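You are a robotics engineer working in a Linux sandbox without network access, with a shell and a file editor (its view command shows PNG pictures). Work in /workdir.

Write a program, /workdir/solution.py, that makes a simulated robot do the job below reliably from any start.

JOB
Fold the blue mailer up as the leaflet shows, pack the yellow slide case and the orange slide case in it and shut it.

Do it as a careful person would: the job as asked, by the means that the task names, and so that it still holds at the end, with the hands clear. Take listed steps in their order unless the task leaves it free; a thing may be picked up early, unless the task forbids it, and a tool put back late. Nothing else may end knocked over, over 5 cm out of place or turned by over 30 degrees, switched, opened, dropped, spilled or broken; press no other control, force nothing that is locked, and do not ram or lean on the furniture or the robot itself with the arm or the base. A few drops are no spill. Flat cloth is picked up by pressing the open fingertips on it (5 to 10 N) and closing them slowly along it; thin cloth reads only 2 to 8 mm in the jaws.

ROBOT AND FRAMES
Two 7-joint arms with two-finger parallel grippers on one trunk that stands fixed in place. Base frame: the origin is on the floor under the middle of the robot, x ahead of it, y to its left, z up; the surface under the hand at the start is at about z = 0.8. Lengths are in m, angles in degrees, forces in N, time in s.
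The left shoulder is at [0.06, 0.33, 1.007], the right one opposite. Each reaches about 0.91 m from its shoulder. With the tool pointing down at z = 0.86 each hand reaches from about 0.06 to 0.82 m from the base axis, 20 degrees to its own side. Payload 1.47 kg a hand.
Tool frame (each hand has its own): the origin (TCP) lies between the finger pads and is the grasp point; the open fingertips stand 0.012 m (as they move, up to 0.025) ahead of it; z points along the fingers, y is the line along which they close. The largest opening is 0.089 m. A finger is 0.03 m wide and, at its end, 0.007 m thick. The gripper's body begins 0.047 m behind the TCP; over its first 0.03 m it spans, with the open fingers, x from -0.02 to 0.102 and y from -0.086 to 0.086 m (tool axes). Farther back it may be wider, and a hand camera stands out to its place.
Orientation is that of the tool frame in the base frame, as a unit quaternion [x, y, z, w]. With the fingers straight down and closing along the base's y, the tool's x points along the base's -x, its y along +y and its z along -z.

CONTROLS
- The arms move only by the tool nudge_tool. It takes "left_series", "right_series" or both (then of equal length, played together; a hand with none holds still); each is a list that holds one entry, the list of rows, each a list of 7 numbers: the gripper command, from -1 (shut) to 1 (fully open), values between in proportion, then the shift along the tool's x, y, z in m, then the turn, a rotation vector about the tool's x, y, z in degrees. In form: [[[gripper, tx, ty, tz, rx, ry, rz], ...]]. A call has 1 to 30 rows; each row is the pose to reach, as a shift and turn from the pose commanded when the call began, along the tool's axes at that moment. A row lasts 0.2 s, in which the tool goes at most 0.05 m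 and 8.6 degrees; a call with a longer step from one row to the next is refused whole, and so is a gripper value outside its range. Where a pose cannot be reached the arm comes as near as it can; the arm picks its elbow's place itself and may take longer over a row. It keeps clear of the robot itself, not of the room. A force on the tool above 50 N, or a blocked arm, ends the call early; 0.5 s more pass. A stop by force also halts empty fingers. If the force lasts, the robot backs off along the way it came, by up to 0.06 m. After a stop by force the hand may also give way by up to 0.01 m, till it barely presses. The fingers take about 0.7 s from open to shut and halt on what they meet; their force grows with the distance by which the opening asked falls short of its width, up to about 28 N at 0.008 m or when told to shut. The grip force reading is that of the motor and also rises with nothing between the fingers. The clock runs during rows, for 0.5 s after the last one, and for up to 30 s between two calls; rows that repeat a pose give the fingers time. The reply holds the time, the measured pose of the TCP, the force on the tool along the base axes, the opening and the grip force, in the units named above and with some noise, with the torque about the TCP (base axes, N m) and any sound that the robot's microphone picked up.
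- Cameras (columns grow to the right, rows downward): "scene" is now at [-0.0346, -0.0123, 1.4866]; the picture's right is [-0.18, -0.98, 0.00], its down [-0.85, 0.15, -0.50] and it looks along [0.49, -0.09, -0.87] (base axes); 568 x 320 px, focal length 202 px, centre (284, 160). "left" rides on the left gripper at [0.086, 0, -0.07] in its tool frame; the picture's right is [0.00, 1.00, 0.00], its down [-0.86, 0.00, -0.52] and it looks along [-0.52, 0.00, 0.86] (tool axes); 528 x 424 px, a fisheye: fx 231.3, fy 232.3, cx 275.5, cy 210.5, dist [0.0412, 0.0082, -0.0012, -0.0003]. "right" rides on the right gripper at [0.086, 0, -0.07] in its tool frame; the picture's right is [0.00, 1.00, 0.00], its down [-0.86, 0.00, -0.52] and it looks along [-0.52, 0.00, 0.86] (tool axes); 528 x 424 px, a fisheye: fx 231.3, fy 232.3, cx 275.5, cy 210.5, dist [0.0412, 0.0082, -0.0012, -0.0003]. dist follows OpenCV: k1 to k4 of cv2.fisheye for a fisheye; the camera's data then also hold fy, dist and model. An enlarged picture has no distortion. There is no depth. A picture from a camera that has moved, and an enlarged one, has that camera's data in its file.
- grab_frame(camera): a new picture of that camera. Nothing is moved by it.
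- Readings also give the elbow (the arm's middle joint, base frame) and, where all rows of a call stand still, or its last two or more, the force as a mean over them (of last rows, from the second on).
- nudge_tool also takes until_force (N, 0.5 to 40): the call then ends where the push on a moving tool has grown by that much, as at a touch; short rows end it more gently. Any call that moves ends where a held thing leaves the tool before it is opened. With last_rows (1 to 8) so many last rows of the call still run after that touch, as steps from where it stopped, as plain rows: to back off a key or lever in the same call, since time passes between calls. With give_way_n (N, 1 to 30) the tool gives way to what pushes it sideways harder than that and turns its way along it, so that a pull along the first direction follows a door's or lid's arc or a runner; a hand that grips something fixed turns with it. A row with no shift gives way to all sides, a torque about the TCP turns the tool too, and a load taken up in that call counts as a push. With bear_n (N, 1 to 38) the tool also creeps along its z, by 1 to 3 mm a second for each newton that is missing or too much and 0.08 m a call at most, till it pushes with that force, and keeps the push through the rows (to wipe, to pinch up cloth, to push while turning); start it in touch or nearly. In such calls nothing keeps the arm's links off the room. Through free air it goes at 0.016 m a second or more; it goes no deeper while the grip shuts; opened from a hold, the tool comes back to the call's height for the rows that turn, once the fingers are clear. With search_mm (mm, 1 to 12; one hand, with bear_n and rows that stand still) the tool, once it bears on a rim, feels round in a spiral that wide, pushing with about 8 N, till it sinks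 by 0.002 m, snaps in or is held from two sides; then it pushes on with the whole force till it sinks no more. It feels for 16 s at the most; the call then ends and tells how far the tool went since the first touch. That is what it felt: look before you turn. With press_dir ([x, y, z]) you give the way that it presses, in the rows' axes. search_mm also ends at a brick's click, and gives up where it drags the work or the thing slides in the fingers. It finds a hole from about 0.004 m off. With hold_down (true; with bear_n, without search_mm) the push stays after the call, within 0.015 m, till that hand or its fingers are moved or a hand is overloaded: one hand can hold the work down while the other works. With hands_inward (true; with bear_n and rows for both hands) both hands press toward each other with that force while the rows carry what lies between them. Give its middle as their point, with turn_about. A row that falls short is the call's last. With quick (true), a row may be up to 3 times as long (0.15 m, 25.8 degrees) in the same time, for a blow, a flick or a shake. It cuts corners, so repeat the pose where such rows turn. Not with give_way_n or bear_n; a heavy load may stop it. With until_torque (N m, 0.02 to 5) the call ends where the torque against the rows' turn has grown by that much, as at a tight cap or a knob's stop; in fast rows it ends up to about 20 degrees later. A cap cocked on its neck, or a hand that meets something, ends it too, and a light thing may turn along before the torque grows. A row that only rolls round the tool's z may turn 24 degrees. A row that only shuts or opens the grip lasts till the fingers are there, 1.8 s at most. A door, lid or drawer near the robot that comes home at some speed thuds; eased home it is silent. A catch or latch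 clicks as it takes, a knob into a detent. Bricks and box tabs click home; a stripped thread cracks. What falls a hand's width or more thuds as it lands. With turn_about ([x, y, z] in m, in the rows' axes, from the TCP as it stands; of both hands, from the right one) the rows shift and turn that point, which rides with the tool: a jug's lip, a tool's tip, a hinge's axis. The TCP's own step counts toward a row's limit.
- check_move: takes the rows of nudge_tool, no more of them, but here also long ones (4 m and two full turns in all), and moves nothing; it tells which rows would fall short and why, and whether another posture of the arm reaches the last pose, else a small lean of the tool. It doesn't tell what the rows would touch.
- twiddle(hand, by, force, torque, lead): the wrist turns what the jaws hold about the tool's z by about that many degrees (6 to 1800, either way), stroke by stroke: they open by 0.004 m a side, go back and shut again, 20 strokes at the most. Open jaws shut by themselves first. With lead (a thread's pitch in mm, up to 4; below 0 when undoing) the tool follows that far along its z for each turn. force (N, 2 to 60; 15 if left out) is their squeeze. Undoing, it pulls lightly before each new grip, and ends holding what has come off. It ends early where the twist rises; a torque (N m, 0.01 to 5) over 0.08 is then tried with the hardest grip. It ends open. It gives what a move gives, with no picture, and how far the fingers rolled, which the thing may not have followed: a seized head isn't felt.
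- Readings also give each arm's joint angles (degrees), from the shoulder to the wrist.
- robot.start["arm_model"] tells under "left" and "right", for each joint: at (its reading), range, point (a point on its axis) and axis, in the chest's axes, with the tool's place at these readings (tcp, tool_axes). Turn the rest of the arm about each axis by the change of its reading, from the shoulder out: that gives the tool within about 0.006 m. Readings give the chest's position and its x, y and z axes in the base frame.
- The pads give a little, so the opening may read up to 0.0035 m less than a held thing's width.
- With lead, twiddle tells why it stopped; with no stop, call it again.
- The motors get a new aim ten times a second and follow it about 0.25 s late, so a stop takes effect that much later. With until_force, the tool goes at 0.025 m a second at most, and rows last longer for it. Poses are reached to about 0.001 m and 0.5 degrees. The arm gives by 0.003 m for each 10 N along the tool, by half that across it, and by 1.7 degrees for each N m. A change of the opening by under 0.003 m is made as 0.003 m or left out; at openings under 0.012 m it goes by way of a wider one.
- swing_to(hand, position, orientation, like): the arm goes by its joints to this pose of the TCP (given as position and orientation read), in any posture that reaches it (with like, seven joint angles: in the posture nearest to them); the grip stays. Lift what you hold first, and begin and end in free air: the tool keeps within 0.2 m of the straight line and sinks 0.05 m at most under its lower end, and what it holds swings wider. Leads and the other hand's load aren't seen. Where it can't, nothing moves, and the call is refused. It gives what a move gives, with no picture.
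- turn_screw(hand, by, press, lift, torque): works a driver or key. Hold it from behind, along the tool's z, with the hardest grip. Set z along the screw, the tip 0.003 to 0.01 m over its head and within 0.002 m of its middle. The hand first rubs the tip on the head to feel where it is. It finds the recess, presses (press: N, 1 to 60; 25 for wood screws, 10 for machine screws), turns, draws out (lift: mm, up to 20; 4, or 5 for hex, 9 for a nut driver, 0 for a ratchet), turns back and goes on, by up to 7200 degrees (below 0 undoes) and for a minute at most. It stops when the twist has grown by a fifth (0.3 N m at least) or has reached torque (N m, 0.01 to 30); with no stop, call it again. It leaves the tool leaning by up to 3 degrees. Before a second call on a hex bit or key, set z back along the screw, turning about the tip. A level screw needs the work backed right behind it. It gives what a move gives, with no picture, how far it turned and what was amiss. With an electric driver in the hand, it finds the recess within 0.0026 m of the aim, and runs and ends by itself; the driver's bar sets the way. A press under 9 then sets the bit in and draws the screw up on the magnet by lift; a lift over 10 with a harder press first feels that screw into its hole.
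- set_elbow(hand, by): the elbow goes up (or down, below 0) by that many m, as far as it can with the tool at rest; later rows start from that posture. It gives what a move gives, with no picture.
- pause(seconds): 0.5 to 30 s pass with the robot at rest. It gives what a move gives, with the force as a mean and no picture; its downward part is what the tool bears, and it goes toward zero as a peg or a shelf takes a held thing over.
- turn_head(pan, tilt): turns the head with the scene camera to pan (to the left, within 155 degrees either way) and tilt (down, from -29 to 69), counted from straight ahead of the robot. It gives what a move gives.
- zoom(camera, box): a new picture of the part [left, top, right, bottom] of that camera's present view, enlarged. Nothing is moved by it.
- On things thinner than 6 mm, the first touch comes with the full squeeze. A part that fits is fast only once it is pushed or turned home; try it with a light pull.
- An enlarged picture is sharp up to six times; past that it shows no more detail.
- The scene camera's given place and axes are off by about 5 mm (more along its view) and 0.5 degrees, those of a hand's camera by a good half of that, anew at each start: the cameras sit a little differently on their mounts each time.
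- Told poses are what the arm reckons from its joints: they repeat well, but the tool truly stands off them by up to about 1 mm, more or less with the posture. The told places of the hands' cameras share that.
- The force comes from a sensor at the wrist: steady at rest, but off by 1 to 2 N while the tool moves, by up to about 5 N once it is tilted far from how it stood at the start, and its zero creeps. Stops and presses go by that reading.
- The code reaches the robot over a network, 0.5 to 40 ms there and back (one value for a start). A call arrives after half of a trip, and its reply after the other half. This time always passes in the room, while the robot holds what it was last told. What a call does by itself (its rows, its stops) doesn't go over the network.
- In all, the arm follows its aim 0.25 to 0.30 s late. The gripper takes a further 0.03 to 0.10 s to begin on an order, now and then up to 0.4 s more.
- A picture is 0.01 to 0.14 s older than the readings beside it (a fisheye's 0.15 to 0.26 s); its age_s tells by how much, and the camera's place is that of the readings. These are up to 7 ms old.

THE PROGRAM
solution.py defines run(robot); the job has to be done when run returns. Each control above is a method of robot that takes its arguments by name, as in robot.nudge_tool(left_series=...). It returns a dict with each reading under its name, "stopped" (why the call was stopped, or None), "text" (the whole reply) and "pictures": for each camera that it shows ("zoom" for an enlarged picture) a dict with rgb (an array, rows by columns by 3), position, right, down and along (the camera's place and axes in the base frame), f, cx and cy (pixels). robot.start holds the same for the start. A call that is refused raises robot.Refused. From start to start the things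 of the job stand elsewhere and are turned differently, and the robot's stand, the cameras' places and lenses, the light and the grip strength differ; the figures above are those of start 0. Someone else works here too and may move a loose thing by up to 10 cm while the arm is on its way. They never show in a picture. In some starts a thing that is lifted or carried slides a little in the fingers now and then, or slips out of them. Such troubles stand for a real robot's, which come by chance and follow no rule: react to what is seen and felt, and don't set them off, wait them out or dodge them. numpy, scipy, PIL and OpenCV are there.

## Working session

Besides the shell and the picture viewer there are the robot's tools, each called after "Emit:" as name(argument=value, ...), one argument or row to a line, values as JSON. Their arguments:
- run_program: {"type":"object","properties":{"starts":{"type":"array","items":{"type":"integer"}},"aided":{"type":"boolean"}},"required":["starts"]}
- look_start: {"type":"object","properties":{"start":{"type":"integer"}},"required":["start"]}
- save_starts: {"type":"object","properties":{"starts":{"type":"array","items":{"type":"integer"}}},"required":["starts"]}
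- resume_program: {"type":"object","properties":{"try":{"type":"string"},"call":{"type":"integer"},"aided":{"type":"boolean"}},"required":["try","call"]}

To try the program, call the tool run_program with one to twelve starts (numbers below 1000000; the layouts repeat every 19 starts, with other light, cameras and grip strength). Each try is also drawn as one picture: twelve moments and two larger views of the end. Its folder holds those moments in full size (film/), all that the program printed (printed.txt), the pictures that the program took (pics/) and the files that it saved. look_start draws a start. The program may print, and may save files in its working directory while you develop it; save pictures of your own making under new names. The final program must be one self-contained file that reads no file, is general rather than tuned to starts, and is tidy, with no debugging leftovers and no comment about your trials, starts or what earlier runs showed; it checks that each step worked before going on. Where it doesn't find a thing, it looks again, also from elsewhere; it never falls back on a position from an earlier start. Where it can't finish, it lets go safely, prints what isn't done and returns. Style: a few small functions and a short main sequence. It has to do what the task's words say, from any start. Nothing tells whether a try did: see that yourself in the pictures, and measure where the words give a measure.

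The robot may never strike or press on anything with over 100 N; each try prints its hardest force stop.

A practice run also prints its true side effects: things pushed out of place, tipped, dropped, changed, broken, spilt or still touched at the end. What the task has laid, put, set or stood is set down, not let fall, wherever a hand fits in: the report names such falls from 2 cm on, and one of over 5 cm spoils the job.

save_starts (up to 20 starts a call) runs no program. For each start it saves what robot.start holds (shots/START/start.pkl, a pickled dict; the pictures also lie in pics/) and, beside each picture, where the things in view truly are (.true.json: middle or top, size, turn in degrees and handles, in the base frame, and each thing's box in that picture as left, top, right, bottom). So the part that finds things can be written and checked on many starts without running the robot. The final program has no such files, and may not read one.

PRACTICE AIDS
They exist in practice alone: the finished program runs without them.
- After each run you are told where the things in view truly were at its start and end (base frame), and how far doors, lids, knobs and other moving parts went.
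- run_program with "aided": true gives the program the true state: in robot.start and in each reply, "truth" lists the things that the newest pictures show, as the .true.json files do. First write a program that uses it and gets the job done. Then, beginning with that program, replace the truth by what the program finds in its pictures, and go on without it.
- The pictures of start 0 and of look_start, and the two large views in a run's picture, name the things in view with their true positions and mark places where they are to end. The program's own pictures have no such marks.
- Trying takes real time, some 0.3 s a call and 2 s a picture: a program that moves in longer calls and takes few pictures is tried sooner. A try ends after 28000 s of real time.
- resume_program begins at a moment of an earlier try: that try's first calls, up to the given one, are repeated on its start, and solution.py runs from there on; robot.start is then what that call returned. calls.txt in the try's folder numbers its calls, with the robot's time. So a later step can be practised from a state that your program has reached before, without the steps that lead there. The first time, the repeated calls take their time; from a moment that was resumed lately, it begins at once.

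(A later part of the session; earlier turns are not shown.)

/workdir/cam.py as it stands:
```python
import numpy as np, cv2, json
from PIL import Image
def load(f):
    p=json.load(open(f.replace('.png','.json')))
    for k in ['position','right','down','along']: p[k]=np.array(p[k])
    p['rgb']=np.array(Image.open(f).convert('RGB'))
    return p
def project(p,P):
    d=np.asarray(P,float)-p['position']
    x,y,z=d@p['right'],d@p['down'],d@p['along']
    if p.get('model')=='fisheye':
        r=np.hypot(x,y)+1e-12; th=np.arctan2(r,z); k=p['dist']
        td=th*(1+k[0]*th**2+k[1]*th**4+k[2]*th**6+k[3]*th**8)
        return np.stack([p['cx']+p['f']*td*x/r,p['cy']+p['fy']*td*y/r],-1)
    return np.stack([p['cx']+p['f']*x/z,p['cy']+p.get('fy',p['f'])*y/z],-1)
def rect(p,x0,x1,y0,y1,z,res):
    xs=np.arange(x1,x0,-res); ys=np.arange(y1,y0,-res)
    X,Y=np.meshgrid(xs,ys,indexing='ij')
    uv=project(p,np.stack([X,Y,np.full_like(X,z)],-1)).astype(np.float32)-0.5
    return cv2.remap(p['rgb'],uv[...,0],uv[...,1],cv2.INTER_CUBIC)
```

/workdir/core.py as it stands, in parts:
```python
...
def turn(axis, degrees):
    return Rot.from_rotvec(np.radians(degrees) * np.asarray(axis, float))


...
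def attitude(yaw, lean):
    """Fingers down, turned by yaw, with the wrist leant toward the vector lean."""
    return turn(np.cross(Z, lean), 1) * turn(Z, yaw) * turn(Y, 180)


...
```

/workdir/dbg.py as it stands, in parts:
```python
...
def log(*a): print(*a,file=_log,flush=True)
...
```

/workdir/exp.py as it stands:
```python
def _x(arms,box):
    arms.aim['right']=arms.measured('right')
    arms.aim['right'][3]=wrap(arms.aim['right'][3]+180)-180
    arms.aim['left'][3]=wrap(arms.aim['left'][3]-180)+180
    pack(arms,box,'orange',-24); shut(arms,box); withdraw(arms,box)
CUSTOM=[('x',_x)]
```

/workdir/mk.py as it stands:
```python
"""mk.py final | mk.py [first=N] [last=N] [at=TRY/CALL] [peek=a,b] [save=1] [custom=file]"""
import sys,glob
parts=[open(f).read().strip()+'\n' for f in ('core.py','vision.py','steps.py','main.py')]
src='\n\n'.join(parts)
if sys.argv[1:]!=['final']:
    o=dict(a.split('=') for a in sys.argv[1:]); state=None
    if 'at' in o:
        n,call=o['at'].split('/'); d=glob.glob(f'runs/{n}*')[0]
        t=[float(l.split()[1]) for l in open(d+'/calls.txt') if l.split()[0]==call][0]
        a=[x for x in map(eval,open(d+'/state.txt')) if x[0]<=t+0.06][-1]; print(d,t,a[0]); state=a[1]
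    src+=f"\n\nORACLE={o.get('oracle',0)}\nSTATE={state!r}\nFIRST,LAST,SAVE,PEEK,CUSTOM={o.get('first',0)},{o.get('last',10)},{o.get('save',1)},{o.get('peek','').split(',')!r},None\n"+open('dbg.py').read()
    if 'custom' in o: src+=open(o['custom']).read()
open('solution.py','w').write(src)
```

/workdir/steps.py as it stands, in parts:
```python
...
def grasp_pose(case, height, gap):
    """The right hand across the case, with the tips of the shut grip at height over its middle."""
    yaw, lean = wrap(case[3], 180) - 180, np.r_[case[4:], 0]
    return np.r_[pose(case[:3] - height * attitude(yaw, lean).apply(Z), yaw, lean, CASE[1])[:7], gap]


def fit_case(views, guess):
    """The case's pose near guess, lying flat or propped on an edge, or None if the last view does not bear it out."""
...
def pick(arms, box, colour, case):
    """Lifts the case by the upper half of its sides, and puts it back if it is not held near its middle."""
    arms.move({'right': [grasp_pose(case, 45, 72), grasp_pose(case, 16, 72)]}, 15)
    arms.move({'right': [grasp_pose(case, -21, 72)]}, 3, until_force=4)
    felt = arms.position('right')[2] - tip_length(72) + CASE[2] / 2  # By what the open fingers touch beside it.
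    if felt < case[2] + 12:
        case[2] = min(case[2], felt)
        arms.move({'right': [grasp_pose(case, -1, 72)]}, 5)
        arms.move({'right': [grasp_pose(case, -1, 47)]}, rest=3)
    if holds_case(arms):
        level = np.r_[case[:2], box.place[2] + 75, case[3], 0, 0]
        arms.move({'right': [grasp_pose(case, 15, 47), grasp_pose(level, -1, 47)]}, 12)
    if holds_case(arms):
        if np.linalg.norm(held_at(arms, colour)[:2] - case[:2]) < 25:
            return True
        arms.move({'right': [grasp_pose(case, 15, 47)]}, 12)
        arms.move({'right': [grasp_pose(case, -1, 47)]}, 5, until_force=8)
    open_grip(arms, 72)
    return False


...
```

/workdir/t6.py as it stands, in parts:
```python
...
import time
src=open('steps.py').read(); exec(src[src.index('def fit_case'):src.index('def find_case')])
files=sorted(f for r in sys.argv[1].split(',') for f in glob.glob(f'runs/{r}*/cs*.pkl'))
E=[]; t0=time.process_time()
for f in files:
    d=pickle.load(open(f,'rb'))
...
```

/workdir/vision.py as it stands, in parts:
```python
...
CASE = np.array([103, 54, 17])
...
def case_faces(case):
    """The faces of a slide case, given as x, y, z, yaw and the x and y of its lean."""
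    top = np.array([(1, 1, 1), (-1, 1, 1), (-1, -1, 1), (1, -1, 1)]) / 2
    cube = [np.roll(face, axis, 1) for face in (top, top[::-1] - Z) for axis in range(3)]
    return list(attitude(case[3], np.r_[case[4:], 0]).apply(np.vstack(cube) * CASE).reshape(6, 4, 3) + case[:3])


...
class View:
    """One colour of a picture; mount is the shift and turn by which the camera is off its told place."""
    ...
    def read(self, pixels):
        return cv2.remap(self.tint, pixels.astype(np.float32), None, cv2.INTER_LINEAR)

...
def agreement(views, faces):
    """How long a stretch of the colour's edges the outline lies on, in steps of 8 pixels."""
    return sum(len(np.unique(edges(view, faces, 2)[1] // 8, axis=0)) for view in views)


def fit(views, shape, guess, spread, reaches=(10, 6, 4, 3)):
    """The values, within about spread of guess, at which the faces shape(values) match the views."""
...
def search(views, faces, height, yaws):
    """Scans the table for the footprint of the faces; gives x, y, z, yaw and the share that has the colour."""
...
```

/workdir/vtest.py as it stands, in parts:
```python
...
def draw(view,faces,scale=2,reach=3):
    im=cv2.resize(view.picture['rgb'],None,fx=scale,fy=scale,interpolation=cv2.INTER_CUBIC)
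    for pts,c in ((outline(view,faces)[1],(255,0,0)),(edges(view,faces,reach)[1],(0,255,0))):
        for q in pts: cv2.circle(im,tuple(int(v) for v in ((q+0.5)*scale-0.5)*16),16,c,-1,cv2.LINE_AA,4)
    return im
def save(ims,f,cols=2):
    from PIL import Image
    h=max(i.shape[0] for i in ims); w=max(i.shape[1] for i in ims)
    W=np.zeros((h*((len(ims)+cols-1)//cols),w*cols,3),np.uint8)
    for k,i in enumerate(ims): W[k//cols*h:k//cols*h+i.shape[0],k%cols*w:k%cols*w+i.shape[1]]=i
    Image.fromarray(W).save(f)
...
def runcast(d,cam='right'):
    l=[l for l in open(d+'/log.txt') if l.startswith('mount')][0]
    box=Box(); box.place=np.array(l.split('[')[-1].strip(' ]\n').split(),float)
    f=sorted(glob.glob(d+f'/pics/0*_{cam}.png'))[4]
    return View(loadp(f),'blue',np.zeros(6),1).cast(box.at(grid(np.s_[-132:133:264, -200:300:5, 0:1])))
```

```bash
cd /workdir && cat > t18.py <<'E'
exec(open('vtest.py').read())
np.set_printoptions(suppress=True,linewidth=220)
d=pickle.load(open(sys.argv[1],'rb')); col=sys.argv[2]
t=d['truth'][col+' slide case']; c=np.r_[1000*np.array(t['centre']),t['yaw'],0,0]; print(c,t)
cast=np.array([0.99882353, 1.00941176, 0.99176471]) if '190' in sys.argv[1] else runcast(sys.argv[1].rsplit('/',1)[0])
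ims=[]
for p,m in d['views']:
    v=View(p,col,m,cast); F=case_faces(c)
    q=v.project(c[:3]).astype(int); r=90 if len(ims) else 60
    im=draw(v,F,6,4)[max(0,6*(q[1]-r)):6*(q[1]+r),max(0,6*(q[0]-r)):6*(q[0]+r)]; ims.append(im)
    top=F[0] if F[0][:,2].mean()>c[2] else F[3]
    for a,b in zip(top,np.roll(top,-1,0)):
        pts=v.project(np.linspace(a,b,12)[2:-2]); t_=pts[-1]-pts[0]; n=t_[::-1]*(1,-1)/np.linalg.norm(t_)
        S=np.arange(-5,5.1,1); P=pts[:,None]+S[:,None]*n
        rgb=cv2.remap(p['rgb'],P.astype(np.float32),None,cv2.INTER_LINEAR).mean(0)
        print('tint',v.read(P).mean(0).round(2)); print('   r',rgb[:,0].round()); print('   g',rgb[:,1].round()); print('   b',rgb[:,2].round())
save(ims,'pics/a.png',2)
E
python t18.py runs/061_start190/cs08.pkl orange
```

```text
[ 410. -373.  809.   21.    0.    0.] {'name': 'orange slide case', 'centre': [0.41, -0.373, 0.809], 'size': [0.104, 0.055, 0.018], 'yaw': 21.0, 'tilt': 0, 'foot_top_z': [0.8, 0.818]}
tint [0.08 0.28 0.57 0.84 1.01 1.09 1.12 1.13 1.09 0.9  0.5 ]
   r [171. 176. 189. 206. 219. 227. 229. 229. 225. 222. 231.]
   g [131. 127. 123. 120. 119. 119. 119. 120. 120. 128. 157.]
   b [ 94.  85.  74.  60.  50.  45.  44.  45.  52.  71. 116.]
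tint [0.   0.02 0.14 0.37 0.63 0.84 1.   1.1  1.14 1.14 1.14]
   r [156. 151. 150. 158. 184. 214. 231. 233. 230. 230. 230.]
   g [123. 117. 112. 110. 117. 128. 130. 125. 121. 120. 121.]
   b [89. 84. 78. 72. 71. 73. 67. 57. 50. 48. 48.]
tint [0.08 0.17 0.36 0.64 0.93 1.09 1.11 1.09 1.09 1.1  1.12]
   r [110. 108. 108. 111. 115. 128. 156. 191. 215. 225. 227.]
   g [ 82.  78.  74.  67.  60.  61.  76.  99. 114. 119. 120.]
   b [53. 48. 41. 30. 16.  8. 16. 32. 44. 48. 48.]
tint [0.07 0.24 0.51 0.77 0.95 1.04 1.09 1.12 1.13 1.13 1.13]
   r [140. 144. 158. 182. 204. 218. 224. 225. 225. 225. 225.]
   g [107. 104. 104. 108. 114. 117. 117. 117. 117. 117. 117.]
   b [74. 68. 61. 54. 49. 44. 42. 41. 41. 42. 42.]
tint [0.   0.   0.02 0.12 0.33 0.62 0.87 1.02 1.09 1.12 1.13]
   r [156. 154. 154. 156. 164. 179. 201. 218. 227. 230. 230.]
   g [122. 121. 120. 118. 116. 114. 115. 117. 119. 119. 119.]
   b [88. 87. 86. 82. 75. 64. 54. 46. 43. 42. 42.]
tint [0.2  0.42 0.68 0.9  1.04 1.09 1.09 1.11 1.14 1.15 1.15]
   r [149. 158. 177. 198. 215. 230. 240. 239. 233. 228. 228.]
   g [110. 107. 110. 112. 116. 124. 131. 130. 123. 119. 118.]
   b [74. 67. 60. 52. 49. 56. 65. 62. 53. 46. 43.]
tint [0.19 0.44 0.72 0.92 1.03 1.08 1.11 1.12 1.12 1.12 1.12]
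   r [139. 149. 170. 194. 212. 221. 223. 224. 224. 225. 225.]
   g [102. 100. 103. 108. 113. 114. 115. 115. 115. 115. 116.]
   b [69. 61. 53. 45. 40. 36. 35. 35. 35. 36. 36.]
tint [0.2  0.45 0.72 0.93 1.05 1.1  1.11 1.11 1.11 1.12 1.12]
   r [157. 170. 191. 210. 222. 227. 228. 227. 226. 226. 225.]
   g [116. 115. 117. 118. 118. 118. 118. 117. 117. 116. 116.]
   b [79. 72. 64. 53. 44. 39. 37. 37. 37. 37. 37.]
```

View /workdir/pics/a.png

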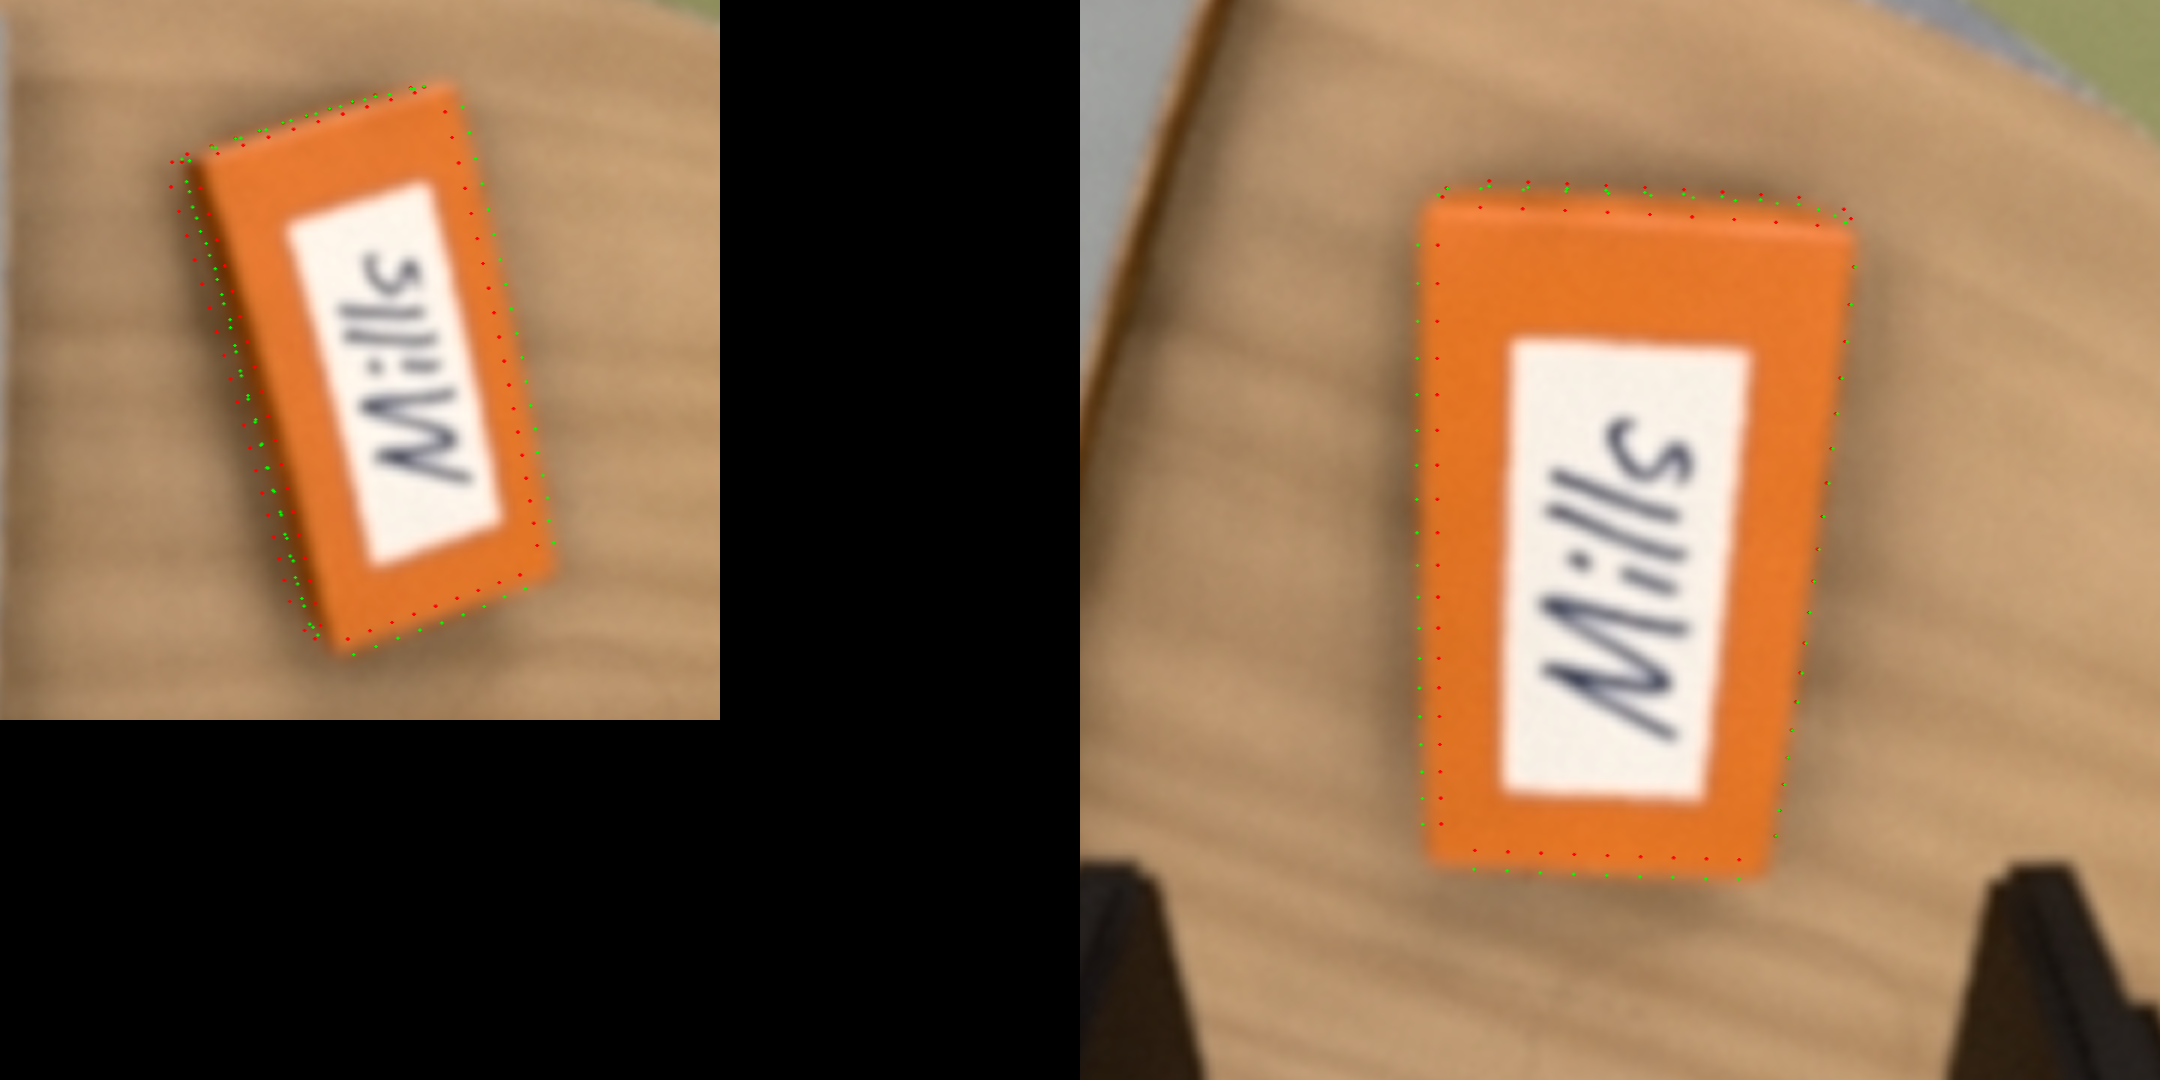

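```bash
cd /workdir; cat > t19.py <<'E'
exec(open('vtest.py').read())
np.set_printoptions(suppress=True,linewidth=220)
import os
from multiprocessing import Pool
def faces7(case):
    top = np.array([(1, 1, 1), (-1, 1, 1), (-1, -1, 1), (1, -1, 1)]) / 2
    cube = [np.roll(face, axis, 1) for face in (top, top[::-1] - Z) for axis in range(3)]
    return list(attitude(case[3], np.r_[case[4:6], 0]).apply(np.vstack(cube) * (CASE+case[6])).reshape(6, 4, 3) + case[:3])
def fitv(views,guess,sw,flatlean):
    spread = np.array([10, 10, 8, 8, 10, 10,sw])
    x, y, _, yaw, *_ = flat = fit(views, faces7, np.r_[guess, 0, 0,0], spread*(1,1,1,1,flatlean,flatlean,1), (14, 8, 5, 3))
    leans = [turn(Z, yaw + side).apply(20 * X)[:2] for side in range(0, 360, 90)]
    propped = [fit(views, faces7, np.r_[x, y, guess[2], yaw, lean,0], spread, (5, 4, 3)) for lean in leans]
    case = max([flat] + propped, key=lambda case: agreement(views, faces7(case)) - np.hypot(*case[4:6]) / 2)
    return case if agreement(views[-1:], faces7(case)) > 30 else None
VAR=eval(sys.argv[1])
def cast(d):
    if '190' in d: return np.array([0.99882353, 1.00941176, 0.99176471])
    l=[l for l in open(d+'/log.txt') if l.startswith('mount')]
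    if l and 'cast' in l[0]: return np.array(l[0].split('cast')[1].split('[')[2].split(']')[0].split(),float)
    return np.ones(3)
def one(f):
    d=pickle.load(open(f,'rb'))
    if not d['truth']: return
    n,t=min(d['truth'].items(),key=lambda t:np.linalg.norm(1000*np.array(t[1]['centre'][:2])-d['guess'][:2]))
    V=[View(p,n.split()[0],m,cast(f.rsplit('/',1)[0])) for p,m in d['views']]
    return f,n[0],len(V),t,[fitv(V,d['guess'][:4],*v) for v in VAR]
files=sorted(glob.glob('runs/*/cs*.pkl'))
R=[r for r in Pool(os.cpu_count()).map(one,files) if r]
pickle.dump(R,open('t19.pkl','wb'))
for k in (2,1):
  for col in 'yo':
    for i,v in enumerate(VAR):
        E=np.array([np.r_[r[4][i][:3]-1000*np.array(r[3]['centre']),np.hypot(*r[4][i][4:6]),r[4][i][6]] for r in R if r[1:3]==(col,k) and r[3]['tilt']%180==0 and r[4][i] is not None])
        n=len(E); E=E[abs(E[:,:2]).max(1)<12]
        print(k,col,v,n,len(E),'mean',E.mean(0).round(1),'sd',E.std(0).round(1),'z',E[:,2].min().round(1),E[:,2].max().round(1),'tilt',np.sort(E[:,3])[-3:].round())
for r in R:
    if r[2]==2 and (r[3]['tilt']%180 or '190' in r[0]): print(r[0][5:-4],r[1],r[3]['tilt'],*[None if c is None else np.r_[c[2]-1000*r[3]['centre'][2],np.hypot(*c[4:6]),c[6]].round(1) for c in r[4]])
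E
nproc; ls runs/*/cs*.pkl | wc -l; time OMP_NUM_THREADS=1 python t19.py "[(0,1),(1.5,1),(1.5,0),(0,0)]"
```

```text
2
162
2 y (0, 1) 39 39 mean [-0.4 -0.2 -0.5  2.4  0. ] sd [0.9 0.7 1.4 1.9 0. ] z -4.7 1.5 tilt [6. 7. 7.]
2 y (1.5, 1) 41 41 mean [-0.   0.2  0.1  2.7 -0.9] sd [1.3 1.5 1.6 2.5 2.4] z -2.7 5.5 tilt [ 9.  9. 10.]
2 y (1.5, 0) 41 41 mean [-0.1  0.2 -0.3  0.8 -0.9] sd [1.6 1.5 2.1 1.6 2.8] z -4.6 4.5 tilt [5. 6. 6.]
2 y (0, 0) 39 39 mean [-0.6  0.1 -0.9  0.9  0. ] sd [1.3 1.6 1.7 1.5 0. ] z -8.3 1.6 tilt [4. 5. 7.]
2 o (0, 1) 40 40 mean [0.2 0.1 2.5 2.9 0. ] sd [0.6 0.9 3.3 2.3 0. ] z -0.4 13.9 tilt [8. 9. 9.]
2 o (1.5, 1) 40 40 mean [ 0.1 -0.1  1.   2.9  0.5] sd [0.6 0.9 3.9 2.6 1. ] z -5.2 13.9 tilt [10. 11. 12.]
2 o (1.5, 0) 40 40 mean [0.2 0.1 1.4 0.7 0.3] sd [0.8 1.1 4.7 1.  1. ] z -3.9 12.5 tilt [3. 3. 3.]
2 o (0, 0) 40 40 mean [0.1 0.1 2.4 0.9 0. ] sd [0.6 1.  3.4 1.1 0. ] z -0.3 10.7 tilt [3. 3. 4.]
1 y (0, 1) 34 34 mean [-0.3  0.2 -2.1  1.3  0. ] sd [1.7 0.6 2.3 0.9 0. ] z -8.1 3.1 tilt [3. 3. 4.]
1 y (1.5, 1) 34 34 mean [-0.5  0.3 -2.6  1.2  0.2] sd [1.6 0.6 1.9 0.7 0.3] z -6.2 2.3 tilt [2. 2. 3.]
1 y (1.5, 0) 34 34 mean [-0.6  0.3 -2.3  0.4  0.1] sd [1.9 0.7 2.5 0.7 0.6] z -6.4 3.4 tilt [2. 2. 2.]
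1 y (0, 0) 34 34 mean [-0.6  0.3 -2.2  0.6  0. ] sd [1.8 0.8 2.4 1.  0. ] z -7.4 3.4 tilt [2. 2. 5.]
1 o (0, 1) 30 30 mean [0.9 0.2 1.  1.5 0. ] sd [1.6 0.8 2.6 1.1 0. ] z -3.6 7.6 tilt [4. 4. 4.]
1 o (1.5, 1) 30 30 mean [-0.1 -0.1 -1.7  1.6  0.8] sd [1.7 0.6 2.2 1.3 0.6] z -7.4 3.8 tilt [4. 5. 6.]
1 o (1.5, 0) 30 30 mean [-0.8 -0.1 -2.1  0.3  0.8] sd [1.6 0.7 2.6 0.6 1. ] z -8.9 3.6 tilt [2. 2. 2.]
1 o (0, 0) 30 30 mean [0.5 0.2 1.1 0.1 0. ] sd [1.7 0.7 2.4 0.4 0. ] z -3.7 7.6 tilt [0. 1. 2.]
038_start10/cs27 o 90 None None None None
038_start10/cs28 o 90 None None None None
038_start10/cs29 o 90 None None None None
038_start10/cs30 o 90 None None None None
038_start10/cs31 o 90 None None None None
038_start12/cs24 y 53 None None None None
038_start5/cs32 o 152 [ 0.2 29.3  0. ] [ 2.  27.2 -1.3] None None
039_start21/cs14 o 13 [2.  9.7 0. ] [ 0.2 13.2  0.8] [ 0.1 13.3  0.8] [ 1.7 10.8  0. ]
039_start38/cs14 o 18 [ 0.4 15.9  0. ] [ 3.1 14.2 -1.4] [ 3.1 14.3 -1.4] [ 0.3 15.9  0. ]
039_start56/cs02 y 25 [-2.9 25.1  0. ] [ 1.6 21.1 -1.9] [ 1.6 21.1 -1.9] [-2.8 25.2  0. ]
042_start57/cs24 o 16 [ 2.2 15.6  0. ] [ 3.6 14.7 -0.8] [ 3.6 14.7 -0.8] [ 2.2 15.6  0. ]
042_start66/cs24 o 17 [ 0.8 17.6  0. ] [ 0.5 17.9  0.2] [ 0.5 18.   0.2] [ 0.8 17.6  0. ]
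042_start75/cs21 y 22 [-0.  20.5  0. ] [ 1.9 17.5 -2.3] [ 1.4 17.9 -2.2] [-2.1 20.8  0. ]
059_start190/cs01 o 0 [8.9 7.5 0. ] [ 6.1 11.2  1.3] [11.6  0.  -0.7] [10.  0.  0.]
059_start190/cs05 o 0 [8.9 7.1 0. ] [ 9.4  6.4 -0.2] [11.3  0.  -0.6] [10.1  0.   0. ]
061_start190/cs02 o 0 [13.9  9.3  0. ] [ 6.2 10.1  1.4] [11.8  0.  -0.8] [10.3  0.   0. ]
061_start190/cs08 o 0 [9.6 8.9 0. ] [13.9  3.9 -0.8] [12.5  0.  -0.8] [10.7  0.   0. ]
061_start190/cs14 o 0 [9.5 8.5 0. ] [ 7.1 11.8  1.2] [12.3  0.  -0.8] [10.7  0.   0. ]
061_start190/cs20 o 0 [9.4 6.3 0. ] [8.9 6.9 0.2] [11.9  0.  -0.6] [10.7  0.   0. ]
real	3m3.769s
user	5m47.346s
sys	0m0.404s
```

```bash
cd /workdir && python - <<'E'
import pickle,glob,json,numpy as np
B={}
for s in range(19):
    t=json.load(open(f'shots/{s}/pics/000_scene.true.json')); t=t['things'] if isinstance(t,dict) else t
    T={a['name']:a for a in t}; B[s]=T.get('packing board')
    print(s,B[s]['centre'],B[s]['size'],B[s]['yaw'],[(T[k]['centre'],T[k]['yaw'],T[k]['tilt']) for k in T if 'slide case' in k]) if B[s] else print(s,None)
seen=set()
for f in sorted(glob.glob('runs/*/cs*.pkl')):
    d=pickle.load(open(f,'rb')); s=int(f.split('start')[1].split('/')[0])
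    for n,t in d['truth'].items():
        if t['centre'][2]<0.812 and (f.split('/')[1],n) not in seen and B[s%19]:
            seen.add((f.split('/')[1],n)); b=B[s%19]
            print(f[5:-4],n[0],np.round(1000*(np.array(t['centre'])-b['centre'])),t['yaw'],t['tilt'])
E
```

```text
0 [0.33, 0.045, 0.807] [0.68, 0.29, 0.015] -90.0 [([0.262, -0.24, 0.824], 0.0, 0), ([0.396, -0.299, 0.823], 24.0, 18)]
1 [0.317, 0.142, 0.807] [0.68, 0.29, 0.015] -90.0 [([0.235, -0.147, 0.824], -84.0, 0), ([0.384, -0.133, 0.824], -15.0, 0)]
2 [0.473, 0.193, 0.807] [0.68, 0.29, 0.015] -90.0 [([0.421, -0.11, 0.824], -92.0, 0), ([0.537, -0.156, 0.822], 51.0, 13)]
3 [0.369, 0.125, 0.807] [0.68, 0.29, 0.015] -90.0 [([0.303, -0.161, 0.824], 0.0, 0), ([0.433, -0.189, 0.824], 145.0, 0)]
4 [0.38, 0.195, 0.807] [0.68, 0.29, 0.015] -90.0 [([0.312, -0.09, 0.824], 0.0, 0), ([0.431, -0.139, 0.824], -63.0, 0)]
5 [0.32, 0.078, 0.807] [0.68, 0.29, 0.015] -90.0 [([0.25, -0.207, 0.824], 0.0, 0), ([0.377, -0.211, 0.824], -22.0, 0)]
6 [0.38, 0.245, 0.807] [0.68, 0.29, 0.015] -90.0 [([0.289, -0.023, 0.824], -89.0, 0), ([0.426, -0.051, 0.824], 2.0, 0)]
7 [0.33, 0.095, 0.807] [0.68, 0.29, 0.015] -90.0 [([0.25, -0.197, 0.824], -95.0, 0), ([0.366, -0.238, 0.824], -99.0, 0)]
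8 [0.38, 0.145, 0.807] [0.68, 0.29, 0.015] -90.0 [([0.333, -0.092, 0.824], -1.0, 0), ([0.446, -0.172, 0.824], -172.0, 0)]
9 [0.38, 0.195, 0.807] [0.68, 0.29, 0.015] -90.0 [([0.313, -0.122, 0.824], 83.0, 0), ([0.436, -0.152, 0.822], -19.0, 18)]
10 [0.372, 0.183, 0.807] [0.68, 0.29, 0.015] -89.0 [([0.327, -0.12, 0.824], 78.0, 0), ([0.444, -0.101, 0.824], 1.0, 0)]
11 [0.326, 0.152, 0.807] [0.68, 0.29, 0.015] -90.0 [([0.258, -0.133, 0.824], 0.0, 0), ([0.387, -0.173, 0.824], -47.0, 0)]
12 [0.38, 0.195, 0.807] [0.68, 0.29, 0.015] -90.0 [([0.312, -0.09, 0.824], 0.0, 0), ([0.442, -0.124, 0.824], -166.0, 0)]
13 [0.43, 0.095, 0.807] [0.68, 0.29, 0.015] -90.0 [([0.362, -0.19, 0.824], 0.0, 0), ([0.459, -0.2, 0.824], -95.0, 0)]
14 [0.32, 0.068, 0.807] [0.68, 0.29, 0.015] -89.0 [([0.251, -0.237, 0.824], 68.0, 0), ([0.391, -0.217, 0.824], 1.0, 0)]
15 [0.33, 0.145, 0.807] [0.68, 0.29, 0.015] -90.0 [([0.275, -0.132, 0.824], 164.0, 0), ([0.398, -0.14, 0.824], 0.0, 0)]
16 [0.372, 0.185, 0.807] [0.68, 0.29, 0.015] -91.0 [([0.3, -0.1, 0.824], -1.0, 0), ([0.436, -0.101, 0.824], -1.0, 0)]
17 [0.319, 0.134, 0.807] [0.68, 0.29, 0.015] -90.0 [([0.249, -0.151, 0.824], 0.0, 0), ([0.352, -0.203, 0.824], 96.0, 0)]
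18 [0.48, 0.195, 0.807] [0.68, 0.29, 0.015] -90.0 [([0.425, -0.156, 0.82], -180.0, 25), ([0.542, -0.073, 0.824], 58.0, 0)]
059_start190/cs01 o [  82. -423.    2.] 22.0 0
061_start190/cs02 o [  82. -423.    2.] 22.0 0
```

```bash
cd /workdir && python - <<'E'
s=open('steps.py').read()
old=s[s.index("    x, y, _, yaw, *_ = flat = fit("):s.index("    return case if agreement(views[-1:]")]
new='''    x, y, z, yaw, *_ = fit(views, case_faces, np.r_[guess, 0, 0], spread, (14, 8, 5, 3))
    flat = fit(views, case_faces, np.r_[x, y, z, yaw, 0, 0], np.r_[spread[:4], 0, 0], (5, 4, 3))
    leans = [turn(Z, yaw + side).apply(20 * X)[:2] for side in range(0, 360, 90)]
    propped = [fit(views, case_faces, np.r_[x, y, guess[2], yaw, lean], spread, (5, 4, 3)) for lean in leans]
    case = max([flat] + propped, key=lambda case: agreement(views, case_faces(case)) - np.hypot(*case[4:]) / 2)
'''
s=s.replace(old,new).replace("grasp_pose(case, -21, 72)","grasp_pose(case, -25, 72)")
open('steps.py','w').write(s)
t=open('t19.py').read()
t=t.replace("VAR=eval","src=open('steps.py').read(); exec(src[src.index('def fit_case'):src.index('def find_case')])\ndef fitv(V,g,*a):\n    c=fit_case(V,g); return None if c is None else np.r_[c,0]\nVAR=eval")
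open('t20.py','w').write(t)
E
OMP_NUM_THREADS=1 python t20.py "[(0,)]"; python mk.py at=058_start190/377 custom=exp.py peek=case
```

```text
2 y (0,) 40 40 mean [-0.6  0.1 -1.   0.8  0. ] sd [1.3 1.6 1.7 1.6 0. ] z -8.3 1.6 tilt [4. 6. 7.]
2 o (0,) 40 40 mean [0.1 0.1 2.5 0.9 0. ] sd [0.6 1.  3.4 1.1 0. ] z -0.3 10.8 tilt [3. 3. 4.]
1 y (0,) 34 34 mean [-0.2  0.2 -1.8  0.6  0. ] sd [1.8 0.7 2.4 0.9 0. ] z -8.1 3.5 tilt [2. 3. 4.]
1 o (0,) 30 30 mean [0.9 0.2 1.4 0.2 0. ] sd [1.7 0.7 2.5 0.5 0. ] z -3.9 7.6 tilt [1. 2. 2.]
038_start10/cs27 o 90 None
038_start10/cs28 o 90 None
038_start10/cs29 o 90 None
038_start10/cs30 o 90 None
038_start10/cs31 o 90 None
038_start12/cs24 y 53 None
038_start5/cs32 o 152 [6.2 0.  0. ]
039_start21/cs14 o 13 [2.  9.7 0. ]
039_start38/cs14 o 18 [ 0.4 15.9  0. ]
039_start56/cs02 y 25 [-2.9 25.1  0. ]
042_start57/cs24 o 16 [ 2.2 15.6  0. ]
042_start66/cs24 o 17 [ 0.8 17.6  0. ]
042_start75/cs21 y 22 [-4.1 21.1  0. ]
059_start190/cs01 o 0 [10.1  0.   0. ]
059_start190/cs05 o 0 [10.1  0.   0. ]
061_start190/cs02 o 0 [10.3  0.   0. ]
061_start190/cs08 o 0 [10.8  0.   0. ]
061_start190/cs14 o 0 [10.8  0.   0. ]
061_start190/cs20 o 0 [10.7  0.   0. ]
runs/058_start190 677.2 0
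```

Emit:
resume_program(
  try="058_start190",
  call=377,
  aided=true,
)

```text
start 190: the program ran to its end; ended at 833 s after 121 calls; force stops 0; side effects: slide mailer lid is still touched; picture: runs/062_start190/film.png
truly, at the start (base frame, m): blue mailer middle [0.33, 0.018, 0.816], turned 0.0 degrees; yellow slide case middle [0.262, -0.24, 0.824], turned 0.0 degrees; blue mailer inside top [0.33, 0.02, 0.818], turned 0.0 degrees; orange slide case middle [0.396, -0.299, 0.823], turned 24.0 degrees; blue mailer right back ear middle [0.429, 0.117, 0.816], turned to 0.0 degrees (shut 90.0, open 0.0); blue mailer right side middle [0.429, 0.018, 0.816], turned to -0.0 degrees (shut 90.0, open 0.0); blue mailer back wall middle [0.33, 0.118, 0.816], turned to -0.0 degrees (shut 90.0, open 0.0); packing board middle [0.33, 0.045, 0.807], turned -90.0 degrees; mailer leaflet middle [0.58, 0.045, 0.933], turned -90.0 degrees; blue mailer right lid wing middle [0.419, 0.215, 0.816], turned to 0.0 degrees (shut 90.0, open 0.0); blue mailer lid middle [0.33, 0.212, 0.816], turned to 0.0 degrees (shut 90.0, open 0.0); blue mailer right front ear middle [0.429, -0.083, 0.816], turned to -0.0 degrees (shut 90.0, open 0.0); blue mailer front wall middle [0.33, -0.081, 0.816], turned to -0.0 degrees (shut 90.0, open 0.0); blue mailer left back ear middle [0.231, 0.117, 0.816], turned to 0.0 degrees (shut 90.0, open 0.0); blue mailer left side middle [0.231, 0.018, 0.816], turned to -0.0 degrees (shut 90.0, open 0.0); blue mailer wall top middle [0.33, -0.107, 0.816], turned to 0.0 degrees (shut 90.0, open 0.0)
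truly, at the end (base frame, m): blue mailer middle [0.363, 0.017, 0.816], turned -3.0 degrees; yellow slide case middle [0.357, 0.061, 0.827], turned -2.0 degrees; blue mailer inside top [0.363, 0.018, 0.818], turned -3.0 degrees; orange slide case middle [0.372, -0.006, 0.827], turned -3.0 degrees; blue mailer wall top middle [0.359, -0.057, 0.862], turned to 88.7 degrees (shut 90.0, open 0.0); blue mailer lid middle [0.37, 0.177, 0.898], turned to 5.5 degrees (shut 90.0, open 0.0); blue mailer inner wall middle [0.359, -0.053, 0.839], turned to 90.4 degrees (shut 90.0, open 0.0); blue mailer front wall middle [0.359, -0.06, 0.839], turned to 89.3 degrees (shut 90.0, open 0.0); blue mailer right front ear middle [0.407, -0.059, 0.839], turned to 89.6 degrees (shut 90.0, open 0.0); blue mailer right side middle [0.439, 0.013, 0.839], turned to 89.1 degrees (shut 90.0, open 0.0); blue mailer lid flap middle [0.372, 0.226, 0.967], turned to 44.5 degrees (shut 90.0, open 0.0); packing board middle [0.33, 0.045, 0.807], turned -90.0 degrees; blue mailer left side middle [0.286, 0.02, 0.839], turned to 89.7 degrees (shut 90.0, open 0.0); blue mailer right lid wing middle [0.437, 0.164, 0.911], turned to 102.9 degrees (shut 90.0, open 0.0); blue mailer left lid wing middle [0.301, 0.17, 0.911], turned to 102.4 degrees (shut 90.0, open 0.0); blue mailer right back ear middle [0.417, 0.09, 0.839], turned to 84.9 degrees (shut 90.0, open 0.0)
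truly, parts that move: blue mailer right back ear turns from 90 (shut) to 0 (open) degrees: 0 at the start, 0 to 85 on the way, 84.9 at the end; blue mailer right side turns from 90 (shut) to 0 (open) degrees: -0 at the start, -0 to 89.1 on the way, 89.1 at the end; blue mailer back wall turns from 90 (shut) to 0 (open) degrees: -0 at the start, -0 to 41 on the way, 40.9 at the end; blue mailer right lid wing turns from 90 (shut) to 0 (open) degrees: 0 at the start, 0 to 102.9 on the way, 102.9 at the end; blue mailer lid turns from 90 (shut) to 0 (open) degrees: 0 at the start, 0 to 5.8 on the way, 5.5 at the end; blue mailer right front ear turns from 90 (shut) to 0 (open) degrees: -0 at the start, -0 to 89.6 on the way, 89.6 at the end; blue mailer front wall turns from 90 (shut) to 0 (open) degrees: -0 at the start, -0 to 89.4 on the way, 89.3 at the end; blue mailer left back ear turns from 90 (shut) to 0 (open) degrees: 0 at the start, 0 to 85.6 on the way, 85.6 at the end
FAILED x 832.6 the orange slide case does not lie flat in the mailer
```

```bash
cd /workdir && cut -c1-130 runs/062_start190/log.txt | head -40
```

```text
== x 677.2 [ 10 -14 -19 152  47  61 -42] [ 31 -34 -10 142  -6  72  28]
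   sv1 t=684 [162, 109] [-1.3  1.5 -0.4]   5.4s
   cs2 [ 412.3 -376.1  819.    21.5    0.     0. ] [33, 45] err [ 0.3  1.9 10. ] -0.5 tilt 0
    698.0 pick r e=0.6,-0.4,-0.4 F=-0.1,0.1,-0.2 g=72.4/0 
      case 3 o [-1.  1. 26.] 0 0
    701.4 pick r e=0.3,-0.5,0.6 F=0.2,-0.1,0.0 g=72.4/0 
      case 4 o [ -1.   1. -14.] 0 0
    702.6 pick r e=-0.0,-0.3,0.2 F=-0.4,-0.1,0.2 g=72.4/0 
      case 5 o [-1.  1. -2.] 0 0
    704.2 pick r e=0.2,-0.3,0.4 F=-0.1,-0.1,0.1 g=54.7/27 
      case 6 o [-2. -0. -2.] -1 0
    706.4 pick r e=-0.0,-0.7,0.4 F=-0.1,0.2,-0.5 g=54.7/28 
      case 7 o [-1. -0. -2.] -1 0
    709.6 place r e=0.0,0.0,0.4 F=0.3,-0.1,-0.7 g=54.7/28 
      case 8 o [-1. -0. -3.] 0 1
    711.5 place r e=-0.2,-0.6,0.3 F=-0.1,-0.2,-0.6 g=54.7/27 
      case 9 o [-1. -0. -3.] 0 1
    714.7 place r e=-0.2,-0.7,0.7 F=-0.5,0.4,0.3 g=54.7/28 
      case 10 o [-1. -1. -3.] 0 1
    716.3 open_grip r e=-0.2,-0.5,0.1 F=0.0,0.1,0.4 g=59.9/1 
    717.5 place r e=-0.5,-0.9,0.1 F=-0.2,-0.4,0.0 g=59.9/0 
      case 11 o [ 1. -0. 22.] 0 0
   cs12 [372.1  -4.1 833.6  -2.2  -3.8   4.8] [43] err [-0.9  1.9  6.6] -0.2 tilt 0
   sv13 t=725 [159, 126] [-1.1  3.4 -0.4]   5.1s
   cs14 [374.   -4.1 831.8  -2.5   0.    0. ] [26, 45] err [1.  1.9 4.8] -0.5 tilt 0
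    739.9 pick r e=-0.0,-0.0,1.3 F=0.6,0.5,2.0 g=72.4/1 
      case 15 o [-1.  2. 22.] 0 0
    740.9 pick r e=0.0,0.0,0.0 F=-0.2,-0.2,0.9 g=72.4/0 STOP stopped in row 2 (right hand): the force on the tool changed by as mu
      case 16 o [-1.  2. 22.] 0 0
    742.3 open_grip r e=0.1,0.2,0.1 F=0.1,-0.7,0.4 g=72.4/0 
   sv17 t=748 [173, 118] [-1.2  4.8 -0.4]   5.2s
   BAD PLACE
    755.2 travel r e=-1.1,-2.0,-2.2 F=0.2,0.3,-0.2 g=72.0/0 
   cs18 [373.7  -4.  831.3  -2.5   0.    0. ] [27, 44] err [0.7 2.  4.3] -0.5 tilt 0
    762.2 pick r e=0.3,0.4,1.6 F=-1.2,-0.1,4.7 g=72.4/1 
      case 19 o [-1.  2. 22.] 1 0
    763.3 pick r e=0.0,0.0,0.0 F=-0.3,-0.3,1.1 g=72.4/0 STOP stopped in row 3 (right hand): the force on the tool changed by as mu
      case 20 o [-1.  2. 22.] 1 0
    764.7 open_grip r e=0.0,-0.1,0.4 F=-0.1,0.0,0.9 g=72.0/0 
   sv21 t=770 [179, 124] [-1.   4.6 -0.5] WT=76/85  5.2s
```

```bash
cd /workdir; cat t15.py; ls runs/*/ih*.pkl | cut -d/ -f2 | uniq -c | tr '\n' ' '; cat > t21.py <<'E'
exec(open('vtest.py').read())
np.set_printoptions(suppress=True,linewidth=220)
t=open('t19.py').read(); exec(t[t.index('def cast'):t.index('def one')])
ims=[];E=[]
for f in sorted(glob.glob('runs/*/ih*.pkl')):
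    d=pickle.load(open(f,'rb')); hand=d['hand']
    if hand[7]>50 or hand[2]<895 or np.hypot(*hand[4:6])>2: continue
    n,t=min(d['truth'].items(),key=lambda t:np.linalg.norm(1000*np.array(t[1]['centre'])-hand[:3]))
    c=1000*np.array(t['centre'])
    if abs(c[2]-hand[2]+22)>15: continue
    V=[View(p,n.split()[0],m,cast(f.rsplit('/',1)[0])) for p,m in d['views']]
    spot,share=search(V,case_faces(np.zeros(6)),hand[2]-15,hand[3:4])
    R=turn(Z,-hand[3]-180)
    g=np.r_[spot[:2],hand[2]-21,hand[3],0,0]
    a=fit(V,case_faces,g,np.array([10,4,6,4,0,0]),(20,12,6,4))
    b=fit(V,case_faces,g,np.array([10,4,6,4,8,8]),(20,12,6,4))
    e=[R.apply(x[:3]-c)[[0,2]] for x in (spot,a,b)]; E.append(np.ravel(e))
    if '190' in f or abs(np.array(e)[:,0]).max()>4: print(f[5:-4],n[0],R.apply(c-hand[:3]).round(),t['tilt'],round(share,2),np.round(e,1).ravel(),agreement(V,case_faces(a)))
    if f.endswith(('062_start190/ih08.pkl','061_start190/ih26.pkl')): ims.append(draw(V[0],case_faces(a),2))
E=np.array(E); print(len(E),E.mean(0).round(1),E.std(0).round(1),abs(E).max(0).round(1)); save(ims,'pics/a.png',2)
E
python t21.py
```

```text
exec(open('vtest.py').read())
import os
def tool(p):
    ty=np.array(p['right']); tz=0.86*np.array(p['along'])-0.52*np.array(p['down']); tz/=np.linalg.norm(tz); tx=np.cross(ty,tz)
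    return 1000*np.array(p['position'])-86*tx+70*tz,tx
def cast_of(d):
    fs=[f for f in sorted(glob.glob(d+'/pics/*.png')) if not f.split('/')[-1].startswith('000')]
    V=[View(loadp(f),'blue',np.zeros(6),np.ones(3)) for f in fs[:9]]
    place,_=search(V[:3],mailer_faces(np.zeros(4),{}),815,range(-6,7,3)); box=Box(); box.place=place
    return V[-1].cast(box.at(grid(np.s_[-132:133:264, -200:300:5, 0:1])))
for d in sorted(glob.glob('runs/053*')+glob.glob('runs/047*')):
    cast=cast_of(d); out=[]
    for f in sorted(glob.glob(d+'/pics/[2-5]*_right.png')):
        p=loadp(f); tcp,tx=tool(p)
        if abs(tcp[2]-910)<1.6 and abs(tx[1])<0.15:
            yaw=np.degrees(np.arctan2(tx[1],tx[0]))
            r=[(*search([View(p,c,np.zeros(6),cast)],case_faces(np.zeros(6)),896,[yaw])[::-1],c) for c in ('yellow','orange')]
            sh,h,c=min(r,key=lambda r:np.linalg.norm(r[1][:2]-tcp[:2])-100*r[0])
            out.append(f"{f.split('/')[-1][:3]}{c[0]} {sh:.2f} {(h[:3]-tcp)@tx:.0f},{(h[:3]-tcp)@np.cross(Z,tx):.0f}")
    print(d[5:],*out,sep=' | ')
     17 039_start20      17 039_start21      17 039_start25      17 039_start32      25 039_start34      17 039_start36      17 039_start38      17 039_start46      17 039_start56       6 059_start190      21 061_start190      19 062_start190 039_start21/ih18 o [ -2.  -0. -24.] 5 0.92 [ 5.6  9.1 -0.8  0.1  0.6  1. ] 52
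039_start38/ih06 y [  1.  -0. -21.] 2 0.84 [-6.   6.2 -0.3 -0.3 -0.8 -0.3] 62
039_start56/ih07 y [ -0.  -0. -16.] 20 0.92 [-1.   1.  -4.3 -6.  -3.2 -3.7] 48
061_start190/ih25 o [ -1.   1. -26.] 7 0.87 [-0.9 10.5  0.4  5.5  0.4  5.7] 63
061_start190/ih26 o [ -1.   1. -24.] 7 0.92 [-0.1  8.7 -0.6  3.3 -0.3  3.7] 50
061_start190/ih27 o [ -1.   1. -23.] 7 0.92 [-1.1  8.3 -1.3  3.3 -1.   3.6] 53
062_start190/ih07 o [ -1.   0. -20.] 0 0.71 [-15.    5.1   0.1   4.4  -5.5   3.6] 56
062_start190/ih08 o [ -1.   0. -19.] 1 0.83 [-3.   4.1 -0.8  2.5 -0.6  2.8] 51
062_start190/ih09 o [ -1.   1. -19.] 1 0.82 [-4.   4.  -1.1  3.1 -1.5  2.4] 52
42 [-1.   6.8 -0.5  0.3 -0.5  0.6] [3.1 2.3 1.  2.2 1.1 1.6] [15.  10.5  4.3  6.   5.5  5.7]
```

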